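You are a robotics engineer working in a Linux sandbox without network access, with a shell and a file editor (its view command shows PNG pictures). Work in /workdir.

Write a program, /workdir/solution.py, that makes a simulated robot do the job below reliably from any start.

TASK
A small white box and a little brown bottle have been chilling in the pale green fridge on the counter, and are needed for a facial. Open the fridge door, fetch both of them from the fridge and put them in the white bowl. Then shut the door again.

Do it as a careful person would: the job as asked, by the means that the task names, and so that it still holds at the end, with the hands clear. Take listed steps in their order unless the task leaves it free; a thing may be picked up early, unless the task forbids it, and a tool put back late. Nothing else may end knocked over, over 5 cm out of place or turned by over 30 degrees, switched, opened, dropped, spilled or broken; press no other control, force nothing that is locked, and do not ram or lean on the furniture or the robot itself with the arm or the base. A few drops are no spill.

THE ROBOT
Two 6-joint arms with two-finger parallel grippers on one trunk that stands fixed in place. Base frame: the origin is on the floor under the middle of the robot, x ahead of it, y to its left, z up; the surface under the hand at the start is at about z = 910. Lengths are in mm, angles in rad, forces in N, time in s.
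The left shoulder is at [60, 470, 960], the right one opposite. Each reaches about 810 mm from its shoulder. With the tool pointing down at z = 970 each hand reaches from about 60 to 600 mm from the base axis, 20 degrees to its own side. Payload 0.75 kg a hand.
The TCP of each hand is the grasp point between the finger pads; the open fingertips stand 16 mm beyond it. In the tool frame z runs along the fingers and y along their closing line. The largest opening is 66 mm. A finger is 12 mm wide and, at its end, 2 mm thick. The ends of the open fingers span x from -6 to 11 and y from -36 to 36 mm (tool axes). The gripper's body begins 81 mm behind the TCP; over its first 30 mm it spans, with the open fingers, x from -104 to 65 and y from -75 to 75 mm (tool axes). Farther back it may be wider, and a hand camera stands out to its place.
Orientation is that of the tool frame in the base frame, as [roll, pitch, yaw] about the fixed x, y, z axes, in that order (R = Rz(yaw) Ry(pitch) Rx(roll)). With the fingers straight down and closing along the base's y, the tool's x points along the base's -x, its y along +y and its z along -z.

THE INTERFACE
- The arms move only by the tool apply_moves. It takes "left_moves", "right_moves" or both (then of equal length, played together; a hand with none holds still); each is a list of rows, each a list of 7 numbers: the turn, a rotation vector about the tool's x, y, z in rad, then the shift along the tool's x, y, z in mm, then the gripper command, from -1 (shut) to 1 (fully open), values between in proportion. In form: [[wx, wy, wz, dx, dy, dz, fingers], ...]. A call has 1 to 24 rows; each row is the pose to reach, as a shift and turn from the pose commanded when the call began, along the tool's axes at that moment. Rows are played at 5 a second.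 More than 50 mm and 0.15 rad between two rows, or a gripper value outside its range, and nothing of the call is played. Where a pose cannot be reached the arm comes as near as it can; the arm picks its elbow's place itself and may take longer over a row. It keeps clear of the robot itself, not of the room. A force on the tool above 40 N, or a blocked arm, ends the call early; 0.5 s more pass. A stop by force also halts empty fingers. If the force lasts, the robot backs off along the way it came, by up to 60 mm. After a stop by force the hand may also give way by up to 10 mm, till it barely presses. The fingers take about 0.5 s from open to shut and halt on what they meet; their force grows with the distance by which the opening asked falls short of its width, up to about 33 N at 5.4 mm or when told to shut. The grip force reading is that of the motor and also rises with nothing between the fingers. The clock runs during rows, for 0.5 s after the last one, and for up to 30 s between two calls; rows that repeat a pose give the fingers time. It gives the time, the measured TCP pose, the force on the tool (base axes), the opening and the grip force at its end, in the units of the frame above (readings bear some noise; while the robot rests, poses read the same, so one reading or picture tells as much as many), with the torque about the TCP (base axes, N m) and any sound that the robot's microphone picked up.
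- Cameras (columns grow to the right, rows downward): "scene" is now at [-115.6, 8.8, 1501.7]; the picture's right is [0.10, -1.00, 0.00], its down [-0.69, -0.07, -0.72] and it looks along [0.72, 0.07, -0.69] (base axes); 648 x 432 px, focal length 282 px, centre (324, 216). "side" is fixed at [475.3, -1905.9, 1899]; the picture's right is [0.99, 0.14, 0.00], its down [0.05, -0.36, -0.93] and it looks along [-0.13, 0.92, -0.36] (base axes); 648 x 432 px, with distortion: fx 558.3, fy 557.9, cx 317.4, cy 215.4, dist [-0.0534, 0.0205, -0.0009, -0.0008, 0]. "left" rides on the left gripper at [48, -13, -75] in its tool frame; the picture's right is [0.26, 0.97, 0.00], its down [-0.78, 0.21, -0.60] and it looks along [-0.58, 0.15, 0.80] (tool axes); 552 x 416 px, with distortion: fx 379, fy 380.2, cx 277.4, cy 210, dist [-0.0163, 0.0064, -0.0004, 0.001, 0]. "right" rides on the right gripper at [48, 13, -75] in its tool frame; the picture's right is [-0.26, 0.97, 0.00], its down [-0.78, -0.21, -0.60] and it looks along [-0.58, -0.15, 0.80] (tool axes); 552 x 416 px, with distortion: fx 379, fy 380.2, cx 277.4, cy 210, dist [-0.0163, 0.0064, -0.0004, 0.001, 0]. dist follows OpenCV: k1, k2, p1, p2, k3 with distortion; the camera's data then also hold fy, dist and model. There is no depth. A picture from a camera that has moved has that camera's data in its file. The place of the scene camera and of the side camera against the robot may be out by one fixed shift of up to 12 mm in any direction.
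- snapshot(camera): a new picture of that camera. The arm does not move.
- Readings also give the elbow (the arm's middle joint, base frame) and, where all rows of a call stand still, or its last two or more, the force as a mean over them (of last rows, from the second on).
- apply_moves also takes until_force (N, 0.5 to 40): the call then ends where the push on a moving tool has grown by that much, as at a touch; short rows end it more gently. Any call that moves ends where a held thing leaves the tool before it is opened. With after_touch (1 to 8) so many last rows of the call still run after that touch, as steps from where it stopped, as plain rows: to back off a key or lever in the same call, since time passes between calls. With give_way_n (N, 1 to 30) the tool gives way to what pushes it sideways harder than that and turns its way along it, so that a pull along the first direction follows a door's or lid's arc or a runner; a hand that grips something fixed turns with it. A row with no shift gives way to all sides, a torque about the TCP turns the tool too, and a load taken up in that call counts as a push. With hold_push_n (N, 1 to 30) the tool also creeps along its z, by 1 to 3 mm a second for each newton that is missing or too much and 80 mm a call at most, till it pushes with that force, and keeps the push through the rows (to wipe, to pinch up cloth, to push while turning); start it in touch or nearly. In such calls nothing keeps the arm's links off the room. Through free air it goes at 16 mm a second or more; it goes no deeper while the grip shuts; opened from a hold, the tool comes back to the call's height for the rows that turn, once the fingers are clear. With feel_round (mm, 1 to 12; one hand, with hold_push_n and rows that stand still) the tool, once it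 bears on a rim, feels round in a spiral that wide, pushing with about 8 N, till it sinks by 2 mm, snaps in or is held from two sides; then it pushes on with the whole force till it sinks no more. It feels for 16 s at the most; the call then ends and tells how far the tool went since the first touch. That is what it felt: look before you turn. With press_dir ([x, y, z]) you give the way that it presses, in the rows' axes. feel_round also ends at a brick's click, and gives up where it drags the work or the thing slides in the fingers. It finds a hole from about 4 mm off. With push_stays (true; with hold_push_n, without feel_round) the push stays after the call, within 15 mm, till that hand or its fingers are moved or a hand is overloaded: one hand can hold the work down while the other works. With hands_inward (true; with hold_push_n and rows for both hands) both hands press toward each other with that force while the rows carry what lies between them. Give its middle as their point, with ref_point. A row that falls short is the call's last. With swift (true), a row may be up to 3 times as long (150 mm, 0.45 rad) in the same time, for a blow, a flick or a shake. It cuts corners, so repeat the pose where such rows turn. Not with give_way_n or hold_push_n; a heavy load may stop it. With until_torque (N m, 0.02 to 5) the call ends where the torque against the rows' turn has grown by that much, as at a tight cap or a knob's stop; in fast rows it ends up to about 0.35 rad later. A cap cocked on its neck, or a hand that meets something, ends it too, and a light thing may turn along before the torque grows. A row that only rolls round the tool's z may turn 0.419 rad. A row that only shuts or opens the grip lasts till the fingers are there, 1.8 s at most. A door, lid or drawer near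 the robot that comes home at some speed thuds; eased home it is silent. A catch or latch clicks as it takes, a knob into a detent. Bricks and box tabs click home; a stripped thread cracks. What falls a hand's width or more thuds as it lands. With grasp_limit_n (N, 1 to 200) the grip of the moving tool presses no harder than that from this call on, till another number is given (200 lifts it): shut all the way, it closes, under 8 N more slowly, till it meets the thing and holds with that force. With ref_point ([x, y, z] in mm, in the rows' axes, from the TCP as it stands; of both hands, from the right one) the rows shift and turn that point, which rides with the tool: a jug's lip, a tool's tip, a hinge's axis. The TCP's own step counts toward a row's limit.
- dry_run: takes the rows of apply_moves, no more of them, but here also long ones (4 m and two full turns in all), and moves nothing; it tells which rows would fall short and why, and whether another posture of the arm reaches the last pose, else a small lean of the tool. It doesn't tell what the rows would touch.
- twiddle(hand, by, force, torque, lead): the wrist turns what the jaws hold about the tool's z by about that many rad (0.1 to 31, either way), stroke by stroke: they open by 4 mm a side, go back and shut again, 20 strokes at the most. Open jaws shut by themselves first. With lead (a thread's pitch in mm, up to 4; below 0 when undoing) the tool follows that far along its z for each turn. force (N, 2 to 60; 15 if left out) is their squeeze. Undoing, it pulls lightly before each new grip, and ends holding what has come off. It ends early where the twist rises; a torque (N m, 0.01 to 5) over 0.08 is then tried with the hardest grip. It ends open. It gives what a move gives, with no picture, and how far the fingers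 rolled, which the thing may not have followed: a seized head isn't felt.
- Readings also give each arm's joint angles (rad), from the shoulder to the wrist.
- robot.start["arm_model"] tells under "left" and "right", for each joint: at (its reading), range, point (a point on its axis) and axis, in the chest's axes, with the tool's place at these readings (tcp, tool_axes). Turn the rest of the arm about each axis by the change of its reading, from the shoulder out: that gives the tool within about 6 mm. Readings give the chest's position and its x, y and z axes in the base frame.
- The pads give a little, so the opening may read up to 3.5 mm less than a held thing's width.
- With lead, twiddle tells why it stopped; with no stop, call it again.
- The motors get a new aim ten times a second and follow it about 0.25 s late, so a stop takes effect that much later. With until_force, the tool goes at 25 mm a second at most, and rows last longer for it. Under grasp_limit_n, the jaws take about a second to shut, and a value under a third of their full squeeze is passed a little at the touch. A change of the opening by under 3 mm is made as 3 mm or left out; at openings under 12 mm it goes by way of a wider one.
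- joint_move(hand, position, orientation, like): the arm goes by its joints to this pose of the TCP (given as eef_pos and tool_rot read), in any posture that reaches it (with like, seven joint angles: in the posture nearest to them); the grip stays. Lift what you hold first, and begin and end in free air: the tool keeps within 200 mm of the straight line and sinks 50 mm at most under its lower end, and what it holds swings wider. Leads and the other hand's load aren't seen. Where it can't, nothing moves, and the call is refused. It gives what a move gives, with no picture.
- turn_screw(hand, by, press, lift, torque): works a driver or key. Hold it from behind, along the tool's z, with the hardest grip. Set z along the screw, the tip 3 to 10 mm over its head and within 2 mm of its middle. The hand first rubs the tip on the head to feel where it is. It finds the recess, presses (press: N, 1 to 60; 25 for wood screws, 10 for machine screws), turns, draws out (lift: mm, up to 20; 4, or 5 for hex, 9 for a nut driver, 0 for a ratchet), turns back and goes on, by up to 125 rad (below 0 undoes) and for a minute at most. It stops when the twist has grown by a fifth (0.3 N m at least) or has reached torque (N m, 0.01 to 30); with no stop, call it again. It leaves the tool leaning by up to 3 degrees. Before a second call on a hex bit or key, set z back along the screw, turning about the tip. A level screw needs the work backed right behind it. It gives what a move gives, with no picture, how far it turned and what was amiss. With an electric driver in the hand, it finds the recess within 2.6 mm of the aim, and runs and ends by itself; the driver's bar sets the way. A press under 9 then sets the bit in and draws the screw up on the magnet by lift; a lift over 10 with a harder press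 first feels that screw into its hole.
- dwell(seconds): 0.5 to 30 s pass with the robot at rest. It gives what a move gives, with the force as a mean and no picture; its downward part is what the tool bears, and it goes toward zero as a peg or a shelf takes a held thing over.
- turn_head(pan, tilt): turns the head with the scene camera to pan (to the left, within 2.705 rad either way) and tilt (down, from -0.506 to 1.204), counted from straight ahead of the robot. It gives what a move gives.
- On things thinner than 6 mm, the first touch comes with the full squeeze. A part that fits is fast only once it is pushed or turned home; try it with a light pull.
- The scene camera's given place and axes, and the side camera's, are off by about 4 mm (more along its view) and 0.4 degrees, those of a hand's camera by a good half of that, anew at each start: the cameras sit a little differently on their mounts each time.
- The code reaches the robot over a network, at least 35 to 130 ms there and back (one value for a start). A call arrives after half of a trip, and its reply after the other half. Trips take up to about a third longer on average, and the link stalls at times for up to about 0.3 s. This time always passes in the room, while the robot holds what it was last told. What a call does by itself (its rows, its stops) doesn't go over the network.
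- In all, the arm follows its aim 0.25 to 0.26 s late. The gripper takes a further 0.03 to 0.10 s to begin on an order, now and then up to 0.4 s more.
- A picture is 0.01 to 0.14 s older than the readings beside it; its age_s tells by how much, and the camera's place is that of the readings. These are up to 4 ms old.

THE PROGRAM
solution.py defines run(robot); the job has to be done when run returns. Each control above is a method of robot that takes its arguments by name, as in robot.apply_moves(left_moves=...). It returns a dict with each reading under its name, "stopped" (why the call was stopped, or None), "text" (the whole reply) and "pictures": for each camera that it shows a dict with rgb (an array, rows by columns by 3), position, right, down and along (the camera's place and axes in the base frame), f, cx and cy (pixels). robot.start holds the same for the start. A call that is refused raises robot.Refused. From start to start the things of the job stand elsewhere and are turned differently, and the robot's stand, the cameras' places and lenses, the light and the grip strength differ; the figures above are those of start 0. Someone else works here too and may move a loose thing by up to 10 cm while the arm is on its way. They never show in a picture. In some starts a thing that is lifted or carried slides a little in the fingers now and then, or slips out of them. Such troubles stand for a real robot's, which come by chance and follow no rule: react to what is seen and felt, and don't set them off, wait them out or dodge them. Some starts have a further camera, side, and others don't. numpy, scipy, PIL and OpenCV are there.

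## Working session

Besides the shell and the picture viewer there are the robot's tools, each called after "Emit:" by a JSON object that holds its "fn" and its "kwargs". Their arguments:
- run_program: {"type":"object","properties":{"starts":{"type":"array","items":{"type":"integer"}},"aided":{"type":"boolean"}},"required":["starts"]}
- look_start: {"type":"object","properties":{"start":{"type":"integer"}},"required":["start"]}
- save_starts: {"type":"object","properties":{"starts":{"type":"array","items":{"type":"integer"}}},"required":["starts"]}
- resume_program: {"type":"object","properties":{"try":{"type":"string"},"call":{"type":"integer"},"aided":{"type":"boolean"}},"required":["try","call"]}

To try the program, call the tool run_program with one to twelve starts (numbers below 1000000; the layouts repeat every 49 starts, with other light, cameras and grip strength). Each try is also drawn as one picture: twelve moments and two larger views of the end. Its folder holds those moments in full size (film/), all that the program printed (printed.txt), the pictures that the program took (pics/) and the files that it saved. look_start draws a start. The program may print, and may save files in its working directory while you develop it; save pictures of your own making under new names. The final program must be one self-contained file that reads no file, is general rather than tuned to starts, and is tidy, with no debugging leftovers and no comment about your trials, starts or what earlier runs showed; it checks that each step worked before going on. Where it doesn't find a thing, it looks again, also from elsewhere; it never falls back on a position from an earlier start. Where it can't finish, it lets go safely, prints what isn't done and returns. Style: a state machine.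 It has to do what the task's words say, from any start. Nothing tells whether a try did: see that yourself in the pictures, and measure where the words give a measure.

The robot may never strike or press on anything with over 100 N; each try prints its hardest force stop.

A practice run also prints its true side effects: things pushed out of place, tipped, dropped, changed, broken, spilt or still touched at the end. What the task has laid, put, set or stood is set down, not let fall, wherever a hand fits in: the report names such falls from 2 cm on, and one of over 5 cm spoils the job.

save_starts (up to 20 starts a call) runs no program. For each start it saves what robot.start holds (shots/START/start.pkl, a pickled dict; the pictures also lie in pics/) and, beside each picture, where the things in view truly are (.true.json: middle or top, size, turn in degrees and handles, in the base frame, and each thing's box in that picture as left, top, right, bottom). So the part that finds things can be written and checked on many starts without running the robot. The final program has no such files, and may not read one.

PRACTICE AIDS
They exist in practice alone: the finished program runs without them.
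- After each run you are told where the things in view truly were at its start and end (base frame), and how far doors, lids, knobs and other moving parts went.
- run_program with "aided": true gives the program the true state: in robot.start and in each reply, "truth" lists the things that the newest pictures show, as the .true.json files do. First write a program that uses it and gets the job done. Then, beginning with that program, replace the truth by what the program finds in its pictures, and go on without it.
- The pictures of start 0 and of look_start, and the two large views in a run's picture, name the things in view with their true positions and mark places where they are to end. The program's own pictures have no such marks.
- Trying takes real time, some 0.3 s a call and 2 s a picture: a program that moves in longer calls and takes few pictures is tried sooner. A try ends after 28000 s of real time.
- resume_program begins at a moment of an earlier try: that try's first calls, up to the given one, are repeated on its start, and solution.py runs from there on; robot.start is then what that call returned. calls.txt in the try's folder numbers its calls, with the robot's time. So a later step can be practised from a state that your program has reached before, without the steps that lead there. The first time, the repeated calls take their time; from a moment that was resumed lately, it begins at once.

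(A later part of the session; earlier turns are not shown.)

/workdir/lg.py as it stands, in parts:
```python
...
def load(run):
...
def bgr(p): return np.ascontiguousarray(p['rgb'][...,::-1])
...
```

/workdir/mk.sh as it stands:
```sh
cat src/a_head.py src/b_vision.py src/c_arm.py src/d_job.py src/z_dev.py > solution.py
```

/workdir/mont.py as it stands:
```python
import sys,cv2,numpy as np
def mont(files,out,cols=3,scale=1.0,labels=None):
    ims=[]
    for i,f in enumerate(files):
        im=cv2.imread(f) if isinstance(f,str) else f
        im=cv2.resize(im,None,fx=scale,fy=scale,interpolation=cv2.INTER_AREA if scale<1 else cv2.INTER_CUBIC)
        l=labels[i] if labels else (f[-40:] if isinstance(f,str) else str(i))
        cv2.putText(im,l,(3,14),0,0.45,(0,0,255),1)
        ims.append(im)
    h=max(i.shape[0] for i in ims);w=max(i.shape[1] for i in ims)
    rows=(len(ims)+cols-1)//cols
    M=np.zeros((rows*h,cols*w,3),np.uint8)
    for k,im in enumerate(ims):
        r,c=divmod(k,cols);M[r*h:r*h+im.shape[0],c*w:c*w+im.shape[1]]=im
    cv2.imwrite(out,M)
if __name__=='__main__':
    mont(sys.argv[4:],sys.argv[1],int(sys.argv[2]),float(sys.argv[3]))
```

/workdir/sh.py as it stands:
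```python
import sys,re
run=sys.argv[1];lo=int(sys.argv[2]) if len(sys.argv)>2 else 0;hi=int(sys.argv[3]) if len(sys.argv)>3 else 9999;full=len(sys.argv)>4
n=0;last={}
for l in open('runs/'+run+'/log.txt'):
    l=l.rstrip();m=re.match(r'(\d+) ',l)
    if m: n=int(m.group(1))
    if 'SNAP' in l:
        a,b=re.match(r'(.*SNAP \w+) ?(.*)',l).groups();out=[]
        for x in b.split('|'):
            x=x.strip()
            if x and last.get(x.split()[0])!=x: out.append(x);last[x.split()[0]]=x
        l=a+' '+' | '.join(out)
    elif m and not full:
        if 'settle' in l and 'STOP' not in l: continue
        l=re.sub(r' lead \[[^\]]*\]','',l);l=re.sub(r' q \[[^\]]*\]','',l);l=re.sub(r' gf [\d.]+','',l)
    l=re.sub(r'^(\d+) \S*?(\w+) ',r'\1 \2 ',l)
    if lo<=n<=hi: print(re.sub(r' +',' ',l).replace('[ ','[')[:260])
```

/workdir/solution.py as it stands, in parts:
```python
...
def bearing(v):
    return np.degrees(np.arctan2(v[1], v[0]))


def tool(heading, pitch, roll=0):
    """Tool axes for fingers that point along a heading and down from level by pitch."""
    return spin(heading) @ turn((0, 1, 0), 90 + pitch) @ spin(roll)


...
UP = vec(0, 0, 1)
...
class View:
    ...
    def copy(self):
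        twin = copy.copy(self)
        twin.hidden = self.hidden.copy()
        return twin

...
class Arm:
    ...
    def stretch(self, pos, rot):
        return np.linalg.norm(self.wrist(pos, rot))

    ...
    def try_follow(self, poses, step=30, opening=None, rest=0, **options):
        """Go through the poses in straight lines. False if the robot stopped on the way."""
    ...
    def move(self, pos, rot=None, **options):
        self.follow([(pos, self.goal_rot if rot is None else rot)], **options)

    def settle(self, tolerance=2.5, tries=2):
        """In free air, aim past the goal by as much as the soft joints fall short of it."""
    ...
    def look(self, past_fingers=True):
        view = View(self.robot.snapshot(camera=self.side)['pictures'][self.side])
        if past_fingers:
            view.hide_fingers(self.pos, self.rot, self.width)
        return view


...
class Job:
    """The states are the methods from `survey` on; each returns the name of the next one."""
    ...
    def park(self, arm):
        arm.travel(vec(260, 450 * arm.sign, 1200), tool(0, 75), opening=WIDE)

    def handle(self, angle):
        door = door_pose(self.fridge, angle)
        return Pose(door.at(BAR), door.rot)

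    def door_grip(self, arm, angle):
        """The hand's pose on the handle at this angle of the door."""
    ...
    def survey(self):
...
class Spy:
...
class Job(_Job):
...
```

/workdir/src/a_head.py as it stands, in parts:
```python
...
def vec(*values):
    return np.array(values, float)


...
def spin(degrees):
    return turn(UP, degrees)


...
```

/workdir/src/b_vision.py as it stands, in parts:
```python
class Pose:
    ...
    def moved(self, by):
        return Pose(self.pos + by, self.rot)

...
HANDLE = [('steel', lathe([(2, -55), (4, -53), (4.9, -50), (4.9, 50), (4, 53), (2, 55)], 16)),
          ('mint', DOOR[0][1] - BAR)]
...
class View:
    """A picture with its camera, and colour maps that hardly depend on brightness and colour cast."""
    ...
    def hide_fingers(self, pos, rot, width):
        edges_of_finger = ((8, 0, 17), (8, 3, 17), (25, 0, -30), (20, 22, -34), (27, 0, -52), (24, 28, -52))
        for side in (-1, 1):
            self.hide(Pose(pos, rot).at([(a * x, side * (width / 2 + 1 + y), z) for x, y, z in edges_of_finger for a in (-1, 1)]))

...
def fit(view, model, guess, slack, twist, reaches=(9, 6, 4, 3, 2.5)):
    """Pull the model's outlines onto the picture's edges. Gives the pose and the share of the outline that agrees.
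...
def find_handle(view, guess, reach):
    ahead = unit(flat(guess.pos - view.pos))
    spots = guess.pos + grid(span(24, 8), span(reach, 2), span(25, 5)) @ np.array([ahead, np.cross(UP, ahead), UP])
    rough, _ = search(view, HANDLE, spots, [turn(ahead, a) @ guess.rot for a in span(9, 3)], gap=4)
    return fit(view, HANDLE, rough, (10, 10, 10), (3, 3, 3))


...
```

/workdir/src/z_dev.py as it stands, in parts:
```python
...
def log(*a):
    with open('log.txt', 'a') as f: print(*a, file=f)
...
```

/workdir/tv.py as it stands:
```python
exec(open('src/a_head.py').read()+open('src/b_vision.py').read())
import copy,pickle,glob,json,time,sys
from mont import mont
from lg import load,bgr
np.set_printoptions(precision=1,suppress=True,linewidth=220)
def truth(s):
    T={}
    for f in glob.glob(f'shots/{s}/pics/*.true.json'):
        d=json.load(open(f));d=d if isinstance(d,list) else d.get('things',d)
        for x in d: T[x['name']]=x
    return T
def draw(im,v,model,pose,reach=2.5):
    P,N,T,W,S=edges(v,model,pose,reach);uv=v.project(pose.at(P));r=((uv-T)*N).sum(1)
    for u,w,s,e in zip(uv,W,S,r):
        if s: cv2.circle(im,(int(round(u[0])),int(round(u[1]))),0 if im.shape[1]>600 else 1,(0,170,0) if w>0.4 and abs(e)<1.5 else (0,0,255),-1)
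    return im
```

View /workdir/runs/015_start0/film.png

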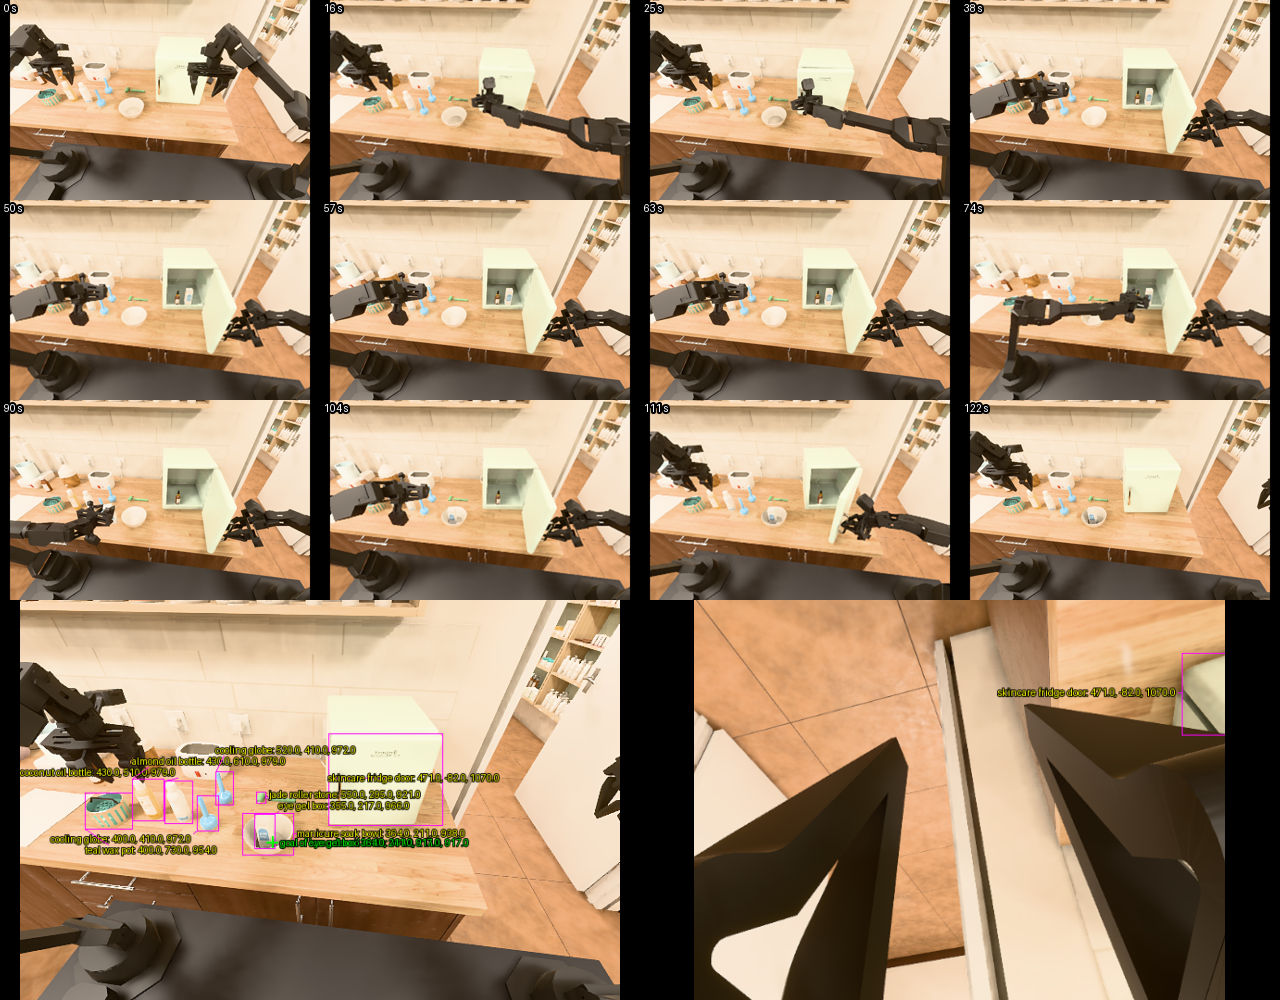

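```bash
cd /workdir && cat > t10.py <<'E'
from tv import *
ims=[];lab=[]
for s in (0,15,8,46):
    k=0
    for t,c,r in load(f'runs/015_start{s}'):
        if 'take_handle' in t and c!='scene' and k<2:
            v=View(r['pictures'][c]);p,R,w,q=r['arms'][c];v.hide_fingers(p,R,w);D=r['TR']['door']
            h=Pose(vec(*D['handles'][0]),spin(D['now']))
            seen,qq=find_handle(v,h.moved(vec(10,0,0)),50);k+=1
            print(s,k,seen.pos-h.pos,'dist',np.linalg.norm(seen.pos-v.pos),'tool',R.T@(seen.pos-p),Rotation.from_matrix(seen.rot@h.rot.T).as_rotvec()*57.3,round(qq,2))
            ims.append(draw(bgr(r['pictures'][c]),v,HANDLE,seen));lab.append(f'{s} {k}')
mont(ims,'m.png',4,0.9,lab)
E
python3 t10.py; for s in 15 8 46; do python3 sh.py 015_start$s | grep -A3 -m1 -B3 " grip . .* w [0-9]\.\| grip . .* w 1[0-9]\." | cut -c1-150; done
```

```text
0 1 [20.7  4.5  7.6] dist 219.66542282548426 tool [-16.9  -3.7 133.7] [-0.4 -4.2 -1.8] 0.83
0 2 [27.3  7.6 20.6] dist 150.79372396960105 tool [-5.1  0.  64.9] [-2.2 -0.2 -0.7] 0.62
15 1 [36.6 -9.8 15.1] dist 246.68180097463005 tool [-33.3 -17.2 155.8] [-0.2 -2.8 -3.3] 0.85
15 2 [35.6 -4.8 25.2] dist 167.23201408646966 tool [-25.6   2.8  74.9] [-1.8  1.2 -2.4] 0.74
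8 1 [34.2 30.2 -2.6] dist 238.1826495032991 tool [-10.2  43.1 148.4] [ 1.9 -2.2  4. ] 0.88
8 2 [16.  24.1 -5. ] dist 141.76503400018638 tool [-0.2 -8.  57.8] [1.  1.1 4. ] 0.82
46 1 [ 28.2 -15.1 -16.5] dist 251.02844087304467 tool [ -3.3 -26.9 167.8] [ 2.9  0.5 -4.4] 0.69
46 2 [ 32.9 -10.4  -3.7] dist 166.2114176869965 tool [-21.2   1.6  76.1] [ 4.2  0.4 -4.2] 0.7
 handle [33.5 -0.9 16.8] q0.71
21 take_handle r t27 at [477.1 44.9 1082.8] err [0.1 0.6 -0.9] F [-12.5 -19.7 -4.5] w 38.1
22 take_handle r t28 at [488.3 62.9 1073. ] err [-10.7 10.6 -2.2] F [-19.9 -23.5 -4.3] w 37.5
23 grip r t29 at [495.2 57.6 1072.9] err [-3.8 5.3 -2.3] F [-14. -18.5 0.4] w 7.8
24 unlatch r t30 at [494.2 56.6 1073.8] err [9.9 -4.2 -1.4] F [16.3 17.2 4.2] w 7.8
 advance 1.0 T 5.8
25 unlatch r t30 at [493. 55.5 1074.1] err [15.5 -8.5 -1.1] F [16.9 11.8 3.8] w 7.8
 handle [8.5 33.7 -5.1] q0.81
11 take_handle l t14 at [509.3 186.6 1061. ] err [-0.8 -1.5 1.5] F [-11. 7.5 -1.2] w 38.1
12 take_handle l t15 at [532. 183.2 1054.1] err [-2. -1.5 1.1] F [-12.4 8. -0.7] w 38.1
13 grip l t16 at [532.2 181.8 1054.1] err [-1.8 -2.9 1.1] F [-10.2 8.7 0.2] w 11.5
14 unlatch l t17 at [531.3 182.3 1054. ] err [5.3 1.6 1. ] F [22.3 -11.3 3. ] w 11.5
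 advance 0.9 T 1.6
15 unlatch l t18 at [530.8 182.4 1054.1] err [7.1 2.8 1.1] F [23.8 -10.7 1.2] w 11.5
 handle [38.9 -12.3 -7.8] q0.79
11 take_handle r t15 at [418.2 38.3 1061.3] err [-0. 1.3 2.2] F [-8.3 -17.4 -1.7] w 38.1
14 take_handle r t18 at [438. 44. 1050.9] err [-2.3 -1. 0.3] F [-14.1 -20.3 -1.4] w 38.1
15 grip r t19 at [438.6 45.4 1050.3] err [-1.7 0.4 -0.3] F [-9. -16. 0.2] w 9.2
16 unlatch r t20 at [437.7 44.5 1050.1] err [10.2 -3.5 -0.5] F [16.8 17.9 4.5] w 8.9
 advance 0.9 T 8.0
17 unlatch r t21 at [436.3 43.7 1050.3] err [15.9 -7. -0.3] F [20.5 19.3 5.7] w 8.9Exception ignored on flushing sys.stdout:
BrokenPipeError: [Errno 32] Broken pipe
```

View /workdir/m.png

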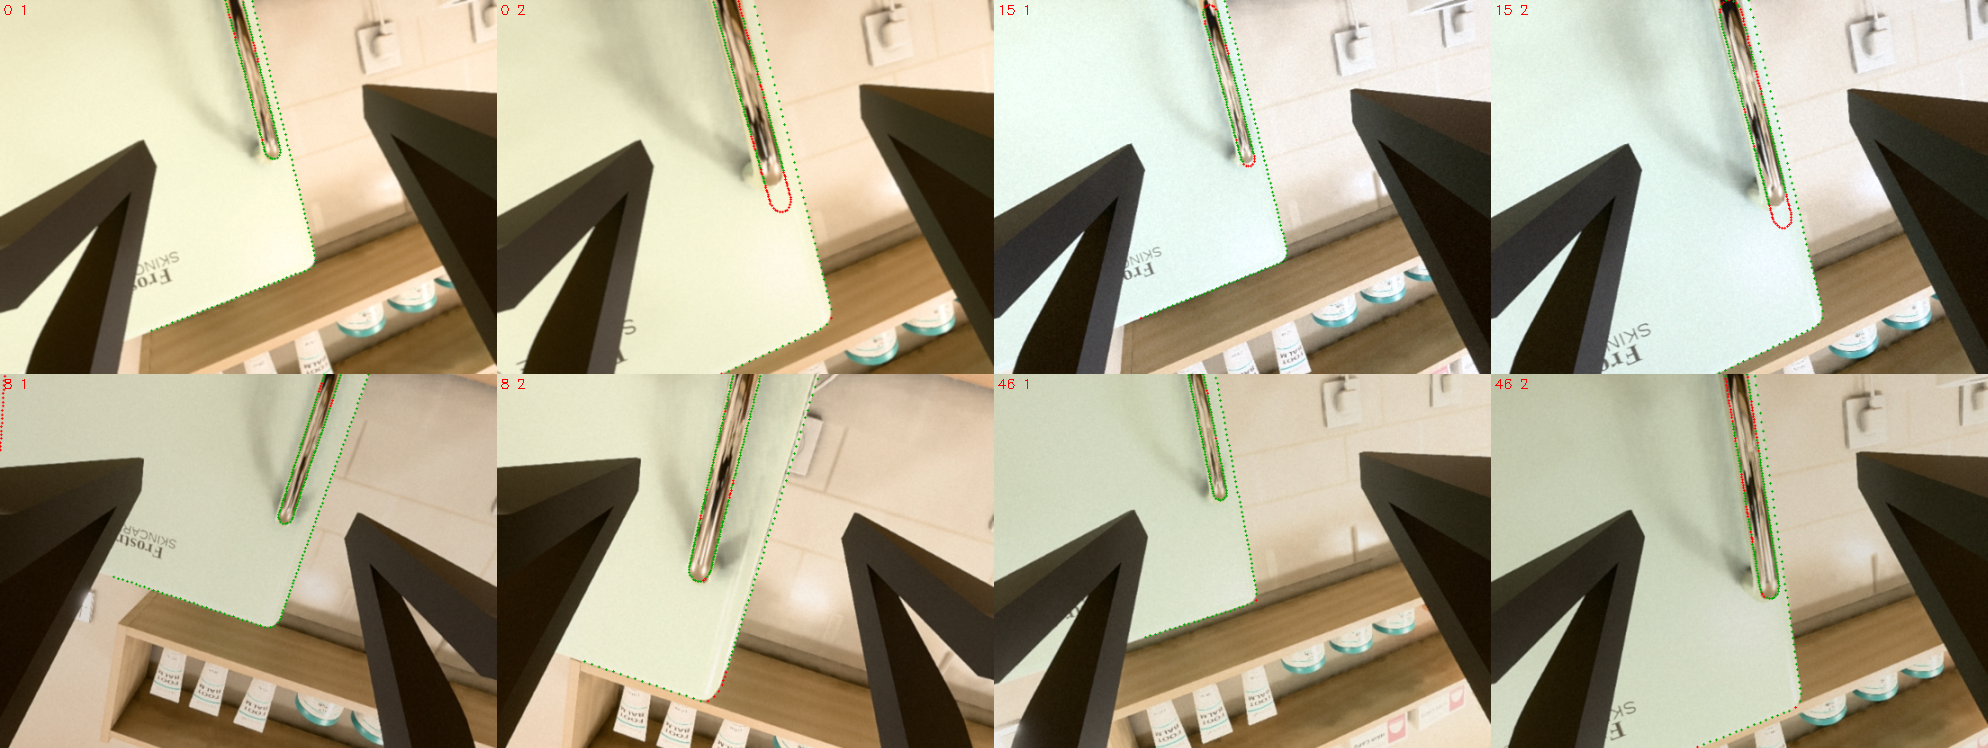

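```bash
cd /workdir && cat > x1.py <<'E'

def run(robot):
    robot = Spy(robot); j = Job(robot); j.survey()
    for arm in (j.right, j.left):
        pos, rot = j.door_grip(arm, 0)
        if arm.stretch(pos, rot) > 585: continue
        h = bearing(rot[:, 2]); ahead = spin(h)[:, 0]; bar = j.handle(0).pos
        for back, pitch, dz in ((230, 36, 10), (170, 36, 10), (130, None, 5), (70, None, 5)):
            arm.move(bar - ahead * back + UP * dz, tool(h, pitch) if pitch else rot, step=40, rest=1); arm.settle(); arm.look()
        arm.move(pos - rot[:, 2] * 40 + vec(0, -45, 0), rot, opening=0, rest=1); arm.settle()
        p0 = arm.pos.copy()
        for k in range(22):
            arm.try_follow([(arm.goal + vec(4, 0, 0), rot)])
            if abs((arm.pos - arm.goal)[0]) > 7 or arm.force[0] < -27: break
        arm.try_follow([(pos - rot[:, 2] * 130, rot)]); j.park(arm)
E
sh mk.sh; cat x1.py >> solution.py
```

```text
(no output)
```

Emit:
{"fn": "run_program", "kwargs": {"starts": [0,15,46,17], "aided": true}}

```text
start 0: the program ran to its end; ended at 58 s after 60 calls; force stops 0; side effects: none; picture: runs/016_start0/film.png
truly, at the start (base frame, mm): skincare fridge door middle [463.0, -49.0, 1070.0], turned to 0.0 degrees (shut 0.0, open 115.0); manicure soak bowl middle [364.0, 211.0, 938.0], turned 3.0 degrees; coconut oil bottle middle [430.0, 510.0, 979.0], turned -90.0 degrees; cooling globe middle [400.0, 410.0, 972.0], turned 90.0 degrees; almond oil bottle middle [430.0, 610.0, 979.0], turned -90.0 degrees; cooling globe middle [520.0, 410.0, 972.0], turned 90.0 degrees; teal wax pot middle [400.0, 730.0, 954.0], turned 90.0 degrees; skincare fridge power switch middle [530.0, -189.0, 960.0], turned to -10.0 degrees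 (shut -10.0, open 10.0); jade roller stone middle [550.0, 295.0, 921.0], turned to 1.6 degrees (shut 0.0, open 360.0); massage oil warmer power switch middle [626.0, 555.0, 945.0], turned to -10.0 degrees (shut -10.0, open 10.0); skincare fridge middle [620.0, -50.0, 1065.0], turned -90.0 degrees; jade roller middle [550.0, 233.0, 918.0], turned 180.0 degrees; massage oil warmer middle [680.0, 550.0, 965.0], turned -90.0 degrees
truly, at the end (base frame, mm): skincare fridge door middle [463.0, -49.0, 1070.0], turned to 0.0 degrees (shut 0.0, open 115.0); manicure soak bowl middle [364.0, 211.0, 938.0], turned 3.0 degrees; coconut oil bottle middle [430.0, 510.0, 979.0], turned -90.0 degrees; cooling globe middle [400.0, 410.0, 972.0], turned 90.0 degrees; almond oil bottle middle [430.0, 610.0, 979.0], turned -90.0 degrees; cooling globe middle [520.0, 410.0, 972.0], turned 90.0 degrees; teal wax pot middle [400.0, 730.0, 954.0], turned 90.0 degrees; jade roller stone middle [550.0, 295.0, 921.0], turned to 1.6 degrees (shut 0.0, open 360.0); skincare fridge power switch middle [530.0, -189.0, 960.0], turned to -10.0 degrees (shut -10.0, open 10.0)
truly, parts that move: skincare fridge door turns from 0 (shut) to 115 (open) degrees: 0 at the start, 0 to 0 on the way, 0 at the end; skincare fridge power switch turns from -10 (shut) to 10 (open) degrees: -10 at the start, -10 to -10 on the way, -10 at the end; jade roller stone turns from 0 (shut) to 360 (open) degrees: 1.6 at the start, 1.6 to 1.6 on the way, 1.6 at the end; massage oil warmer power switch turns from -10 (shut) to 10 (open) degrees: -10 at the start, -10 to -10 on the way, -10 at the end

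start 15: the program ran to its end; ended at 66 s after 70 calls; force stops 0; side effects: none; picture: runs/016_start15/film.png
truly, at the start (base frame, mm): skincare fridge door middle [513.0, -49.0, 1070.0], turned to 0.0 degrees (shut 0.0, open 115.0); manicure soak bowl middle [378.0, 132.0, 938.0], turned 133.0 degrees; coconut oil bottle middle [480.0, 510.0, 979.0], turned -90.0 degrees; cooling globe middle [450.0, 410.0, 972.0], turned 90.0 degrees; almond oil bottle middle [480.0, 610.0, 979.0], turned -90.0 degrees; cooling globe middle [570.0, 410.0, 972.0], turned 90.0 degrees; teal wax pot middle [450.0, 730.0, 954.0], turned 90.0 degrees; skincare fridge power switch middle [580.0, -189.0, 960.0], turned to -10.0 degrees (shut -10.0, open 10.0); jade roller stone middle [600.0, 295.0, 921.0], turned to 1.6 degrees (shut 0.0, open 360.0); skincare fridge middle [670.0, -50.0, 1065.0], turned -90.0 degrees; massage oil warmer power switch middle [676.0, 555.0, 945.0], turned to -10.0 degrees (shut -10.0, open 10.0)
truly, at the end (base frame, mm): skincare fridge door middle [513.0, -49.0, 1070.0], turned to 0.0 degrees (shut 0.0, open 115.0); manicure soak bowl middle [378.0, 132.0, 938.0], turned 133.0 degrees; cooling globe middle [450.0, 410.0, 972.0], turned 90.0 degrees; coconut oil bottle middle [480.0, 510.0, 979.0], turned -90.0 degrees; almond oil bottle middle [480.0, 610.0, 979.0], turned -90.0 degrees; cooling globe middle [570.0, 410.0, 972.0], turned 90.0 degrees; teal wax pot middle [450.0, 730.0, 954.0], turned 90.0 degrees
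truly, parts that move: skincare fridge door turns from 0 (shut) to 115 (open) degrees: 0 at the start, 0 to 0 on the way, 0 at the end; skincare fridge power switch turns from -10 (shut) to 10 (open) degrees: -10 at the start, -10 to -10 on the way, -10 at the end; jade roller stone turns from 0 (shut) to 360 (open) degrees: 1.6 at the start, 1.6 to 1.6 on the way, 1.6 at the end; massage oil warmer power switch turns from -10 (shut) to 10 (open) degrees: -10 at the start, -10 to -10 on the way, -10 at the end

start 46: the program ran to its end; ended at 75 s after 80 calls; force stops 0; side effects: none; picture: runs/016_start46/film.png
truly, at the start (base frame, mm): skincare fridge door middle [463.0, -49.0, 1070.0], turned to 0.0 degrees (shut 0.0, open 115.0); manicure soak bowl middle [429.0, 246.0, 938.0], turned -179.0 degrees; skincare fridge power switch middle [530.0, -189.0, 960.0], turned to -10.0 degrees (shut -10.0, open 10.0); skincare fridge middle [620.0, -50.0, 1065.0], turned -90.0 degrees; jade roller middle [550.0, 233.0, 918.0], turned 180.0 degrees; cooling globe middle [400.0, 410.0, 972.0], turned 90.0 degrees; jade roller stone middle [550.0, 295.0, 921.0], turned to 1.6 degrees (shut 0.0, open 360.0)
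truly, at the end (base frame, mm): skincare fridge door middle [463.0, -49.0, 1070.0], turned to 0.0 degrees (shut 0.0, open 115.0); manicure soak bowl middle [429.0, 246.0, 938.0], turned -179.0 degrees; coconut oil bottle middle [430.0, 510.0, 979.0], turned -90.0 degrees; cooling globe middle [400.0, 410.0, 972.0], turned 90.0 degrees; almond oil bottle middle [430.0, 610.0, 979.0], turned -90.0 degrees; cooling globe middle [520.0, 410.0, 972.0], turned 90.0 degrees; teal wax pot middle [400.0, 730.0, 954.0], turned 90.0 degrees; jade roller stone middle [550.0, 295.0, 921.0], turned to 1.6 degrees (shut 0.0, open 360.0); skincare fridge power switch middle [530.0, -189.0, 960.0], turned to -10.0 degrees (shut -10.0, open 10.0)
truly, parts that move: skincare fridge door turns from 0 (shut) to 115 (open) degrees: 0 at the start, 0 to 0 on the way, 0 at the end; skincare fridge power switch turns from -10 (shut) to 10 (open) degrees: -10 at the start, -10 to -10 on the way, -10 at the end; jade roller stone turns from 0 (shut) to 360 (open) degrees: 1.6 at the start, 1.6 to 1.6 on the way, 1.6 at the end

start 17: the program ran to its end; ended at 67 s after 70 calls; force stops 0; side effects: none; picture: runs/016_start17/film.png
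truly, at the start (base frame, mm): skincare fridge door middle [563.0, 1.0, 1070.0], turned to 0.0 degrees (shut 0.0, open 115.0); manicure soak bowl middle [404.0, 213.0, 938.0], turned 94.0 degrees; eye gel box middle [600.0, -20.0, 1010.0], turned 90.0 degrees; cooling globe middle [500.0, 460.0, 972.0], turned 90.0 degrees; coconut oil bottle middle [530.0, 560.0, 979.0], turned -90.0 degrees; almond oil bottle middle [530.0, 660.0, 979.0], turned -90.0 degrees; cooling globe middle [620.0, 460.0, 972.0], turned 90.0 degrees; skincare fridge power switch middle [630.0, -139.0, 960.0], turned to -10.0 degrees (shut -10.0, open 10.0); teal wax pot middle [500.0, 780.0, 954.0], turned 90.0 degrees; jade roller stone middle [650.0, 345.0, 921.0], turned to 1.6 degrees (shut 0.0, open 360.0)
truly, at the end (base frame, mm): skincare fridge door middle [563.0, 2.0, 1070.0], turned to 0.0 degrees (shut 0.0, open 115.0); manicure soak bowl middle [404.0, 213.0, 938.0], turned 94.0 degrees; eye gel box middle [600.0, -19.0, 1010.0], turned 90.0 degrees; cooling globe middle [500.0, 460.0, 972.0], turned 90.0 degrees; coconut oil bottle middle [530.0, 560.0, 979.0], turned -90.0 degrees; almond oil bottle middle [530.0, 660.0, 979.0], turned -90.0 degrees; cooling globe middle [620.0, 460.0, 972.0], turned 90.0 degrees
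truly, parts that move: skincare fridge door turns from 0 (shut) to 115 (open) degrees: 0 at the start, 0 to 0 on the way, 0 at the end; skincare fridge power switch turns from -10 (shut) to 10 (open) degrees: -10 at the start, -10 to -10 on the way, -10 at the end; jade roller stone turns from 0 (shut) to 360 (open) degrees: 1.6 at the start, 1.6 to 1.6 on the way, 1.6 at the end
```

```bash
cd /workdir && cat > t15.py <<'E'
from tv import *
import re
ims=[];lab=[]
for s in (0,15,46,17):
    for side in 'rl':
        X=[(float(m.group(1)),float(m.group(2))) for l in open(f'runs/016_start{s}/log.txt') for m in [re.match(r'\d+ \S* ?%s t\d+ at \[ *([\d.]+).*?err \[ *([-\d.]+).* w 0\.'%side,l)] if m]
        print(s,side,X[-7:-1])
    for t,c,r in load(f'runs/016_start{s}'):
        if c!='scene':
            v=View(r['pictures'][c]);p,R,w,q=r['arms'][c];v.hide_fingers(p,R,w);D=r['TR']['door']
            h=Pose(vec(*D['handles'][0]),spin(D['now']))
            seen,qq=find_handle(v,h.moved(vec(10,0,0)),50)
            d,qd=fit(v,HANDLE[1:],seen,(20,20,20),(3,3,3))
            print('  ',c[0],seen.pos-h.pos,'dist %.0f'%np.linalg.norm(seen.pos-v.pos),Rotation.from_matrix(seen.rot@h.rot.T).as_rotvec()*57.3,round(qq,2),'door only',d.pos-h.pos,round(qd,2),'face true',h.pos[0]+28)
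            if s in (0,15): ims.append(draw(bgr(r['pictures'][c]),v,HANDLE,seen));lab.append(f'{s} {c}')
mont(ims,'m.png',4,0.9,lab)
E
python3 t15.py
```

```text
0 r [(427.6, -2.2), (431.7, -2.1), (436.2, -1.6), (438.8, -3.0), (438.8, -7.0), (317.9, 3.6)]
0 l [(414.3, -0.3), (417.1, -1.5), (419.9, -2.7), (421.7, -4.9), (422.5, -8.1), (307.7, 3.2)]
   r [11.8 -2.8  8.2] dist 319 [-1.6 -2.2 -1.6] 0.93 door only [10.5 -4.4  6.9] 0.98 face true 450.0
   r [10.2 -2.2  5.3] dist 258 [-2.1 -1.3 -2.2] 0.9 door only [ 9.4 -3.6  4.1] 0.95 face true 450.0
   r [23.3  6.4 11.8] dist 231 [-0.4 -4.5 -1.4] 0.93 door only [22.   6.1 11. ] 0.62 face true 450.0
   r [24.7  7.5 10.6] dist 174 [-1.4 -1.8 -0.9] 0.76 door only [19.   5.9 13.4] 0.38 face true 450.0
   l [-16.6 -30.3  10.2] dist 298 [ 3.  -2.8 -3.2] 0.81 door only [-15.1 -23.3  10.7] 0.65 face true 450.0
   l [-14.8 -25.1   8.8] dist 240 [ 3.  -3.1  0.2] 0.72 door only [-14.  -22.8   8. ] 0.45 face true 450.0
   l [-19.1 -21.9   2.1] dist 192 [ 4.6 -1.9 -1.7] 0.74 door only [-21.2 -19.4   0.2] 0.35 face true 450.0
   l [ -9.3 -20.7   5.3] dist 143 [ 4.5 -0.2 -2.5] 0.7 door only [-16.6 -19.    5.5] 0.29 face true 450.0
15 r [(487.7, -2.5), (491.0, -3.2), (495.1, -3.1), (496.6, -5.6), (496.8, -9.4), (353.8, 3.1)]
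15 l [(475.2, 0.2), (479.7, 0.7), (482.2, -0.8), (482.5, -4.5), (482.6, -8.4), (345.0, 4.1)]
   r [ 19.3 -18.5   6.8] dist 337 [-1.8 -0.1 -3.2] 0.95 door only [ 17.4 -20.6   5.9] 0.99 face true 500.0
   r [ 16.2 -16.5   4.3] dist 276 [-2.2  0.4 -3.4] 0.94 door only [ 14.9 -18.2   4.2] 0.99 face true 500.0
   r [35.9 -8.9 18.4] dist 256 [ 0.1 -3.7 -3.1] 0.96 door only [34.7 -9.2 17.8] 0.64 face true 500.0
   r [ 17.6 -10.5   5.7] dist 177 [-0.6 -1.7 -4.2] 0.86 door only [ 16.9 -11.5   4.4] 0.39 face true 500.0
   l [-8.1 -0.7 -4.8] dist 315 [0.9 0.1 0. ] 0.91 door only [-8.  -0.5 -5.7] 0.88 face true 500.0
   l [-7. -0. -4.] dist 255 [ 0.9  0.4 -1.3] 0.76 door only [-7.  -0.2 -4.2] 0.5 face true 500.0
   l [12.5  1.   0. ] dist 231 [ 1.1 -2.1  0.3] 0.89 door only [10.1  1.3 -1.6] 0.55 face true 500.0
   l [ 1.7  1.8 -3.5] dist 161 [ 1.1 -0.7 -1. ] 0.86 door only [-0.6  0.8 -5.6] 0.46 face true 500.0
46 r [(435.5, -2.8), (439.5, -2.8), (443.8, -2.5), (445.1, -5.2), (445.4, -8.9), (287.8, 1.0)]
46 l [(433.8, -1.2), (437.8, -1.2), (440.3, -2.7), (440.5, -6.5), (440.7, -10.3), (279.3, 2.4)]
   r [  9.  -25.8 -24.2] dist 340 [ 0.3  4.8 -4.6] 0.87 door only [  6.8 -27.6 -25. ] 0.85 face true 450.0
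   r [ 25.3 -17.9 -18.6] dist 299 [ 1.8  1.9 -4.7] 0.75 door only [ 24.2 -18.8 -16.4] 0.64 face true 450.0
   r [ 32.2 -19.  -14.3] dist 260 [ 2.8  0.6 -4.7] 0.88 door only [ 31.  -18.5 -14.2] 0.49 face true 450.0
   r [ 36.6 -15.1  -8.3] dist 206 [ 3.4 -0.3 -3.9] 0.82 door only [ 34.4 -14.3  -8.8] 0.43 face true 450.0
   l [12.  16.5 10.2] dist 348 [ 0.5 -1.6  2. ] 0.95 door only [12.8 17.   8.1] 0.98 face true 450.0
   l [11.1 14.3  5.9] dist 286 [ 0.6 -2.3  1.8] 0.93 door only [10.4 13.7  5.6] 0.98 face true 450.0
   l [22.6 10.7 20.1] dist 257 [-0.7 -2.3  2.1] 0.94 door only [20.3 10.8 18.5] 0.65 face true 450.0
   l [9.1 9.2 9.2] dist 182 [-0.3 -1.5 -0.2] 0.88 door only [8.1 7.5 8.4] 0.55 face true 450.0
17 r [(521.4, -3.5), (525.1, -3.8), (529.2, -3.7), (530.1, -6.8), (530.7, -10.2), (406.2, 2.3)]
17 l [(523.8, -2.7), (527.7, -2.8), (531.6, -2.9), (535.4, -3.1), (535.9, -6.6), (387.6, 3.3)]
   r [-6.1 -6.7 -7. ] dist 312 [ 4.5  3.8 -3. ] 0.79 door only [-7.1 -8.3 -7.4] 0.85 face true 550.0
   r [-3.9 -3.3 -4.7] dist 256 [ 4.9  3.2 -4.1] 0.73 door only [-5.2 -4.6 -5.9] 0.41 face true 550.0
   r [  9.5   3.2 -13.3] dist 223 [ 4.6  3.1 -2.1] 0.55 door only [ 10.8   1.6 -14.8] 0.21 face true 550.0
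   r [ 5.6  2.2 -9. ] dist 161 [ 4.8  3.  -1.2] 0.54 door only [  7.5  -0.2 -10.1] 0.06 face true 550.0
   l [6.6 5.2 3.8] dist 336 [-0.1 -1.   1. ] 0.57 door only [ 7.6 15.2  1.7] 0.56 face true 550.0
   l [5.  3.7 0.9] dist 275 [ 0.3 -1.2  2.8] 0.61 door only [5.4 5.7 0.3] 0.42 face true 550.0
   l [2.9 0.5 3.5] dist 228 [-0.4 -0.9  3.5] 0.69 door only [1.6 3.4 1.8] 0.29 face true 550.0
   l [22.7 -3.   9.6] dist 191 [-1.8 -3.9  2. ] 0.69 door only [18.9  0.3  6.2] 0.26 face true 550.0
```

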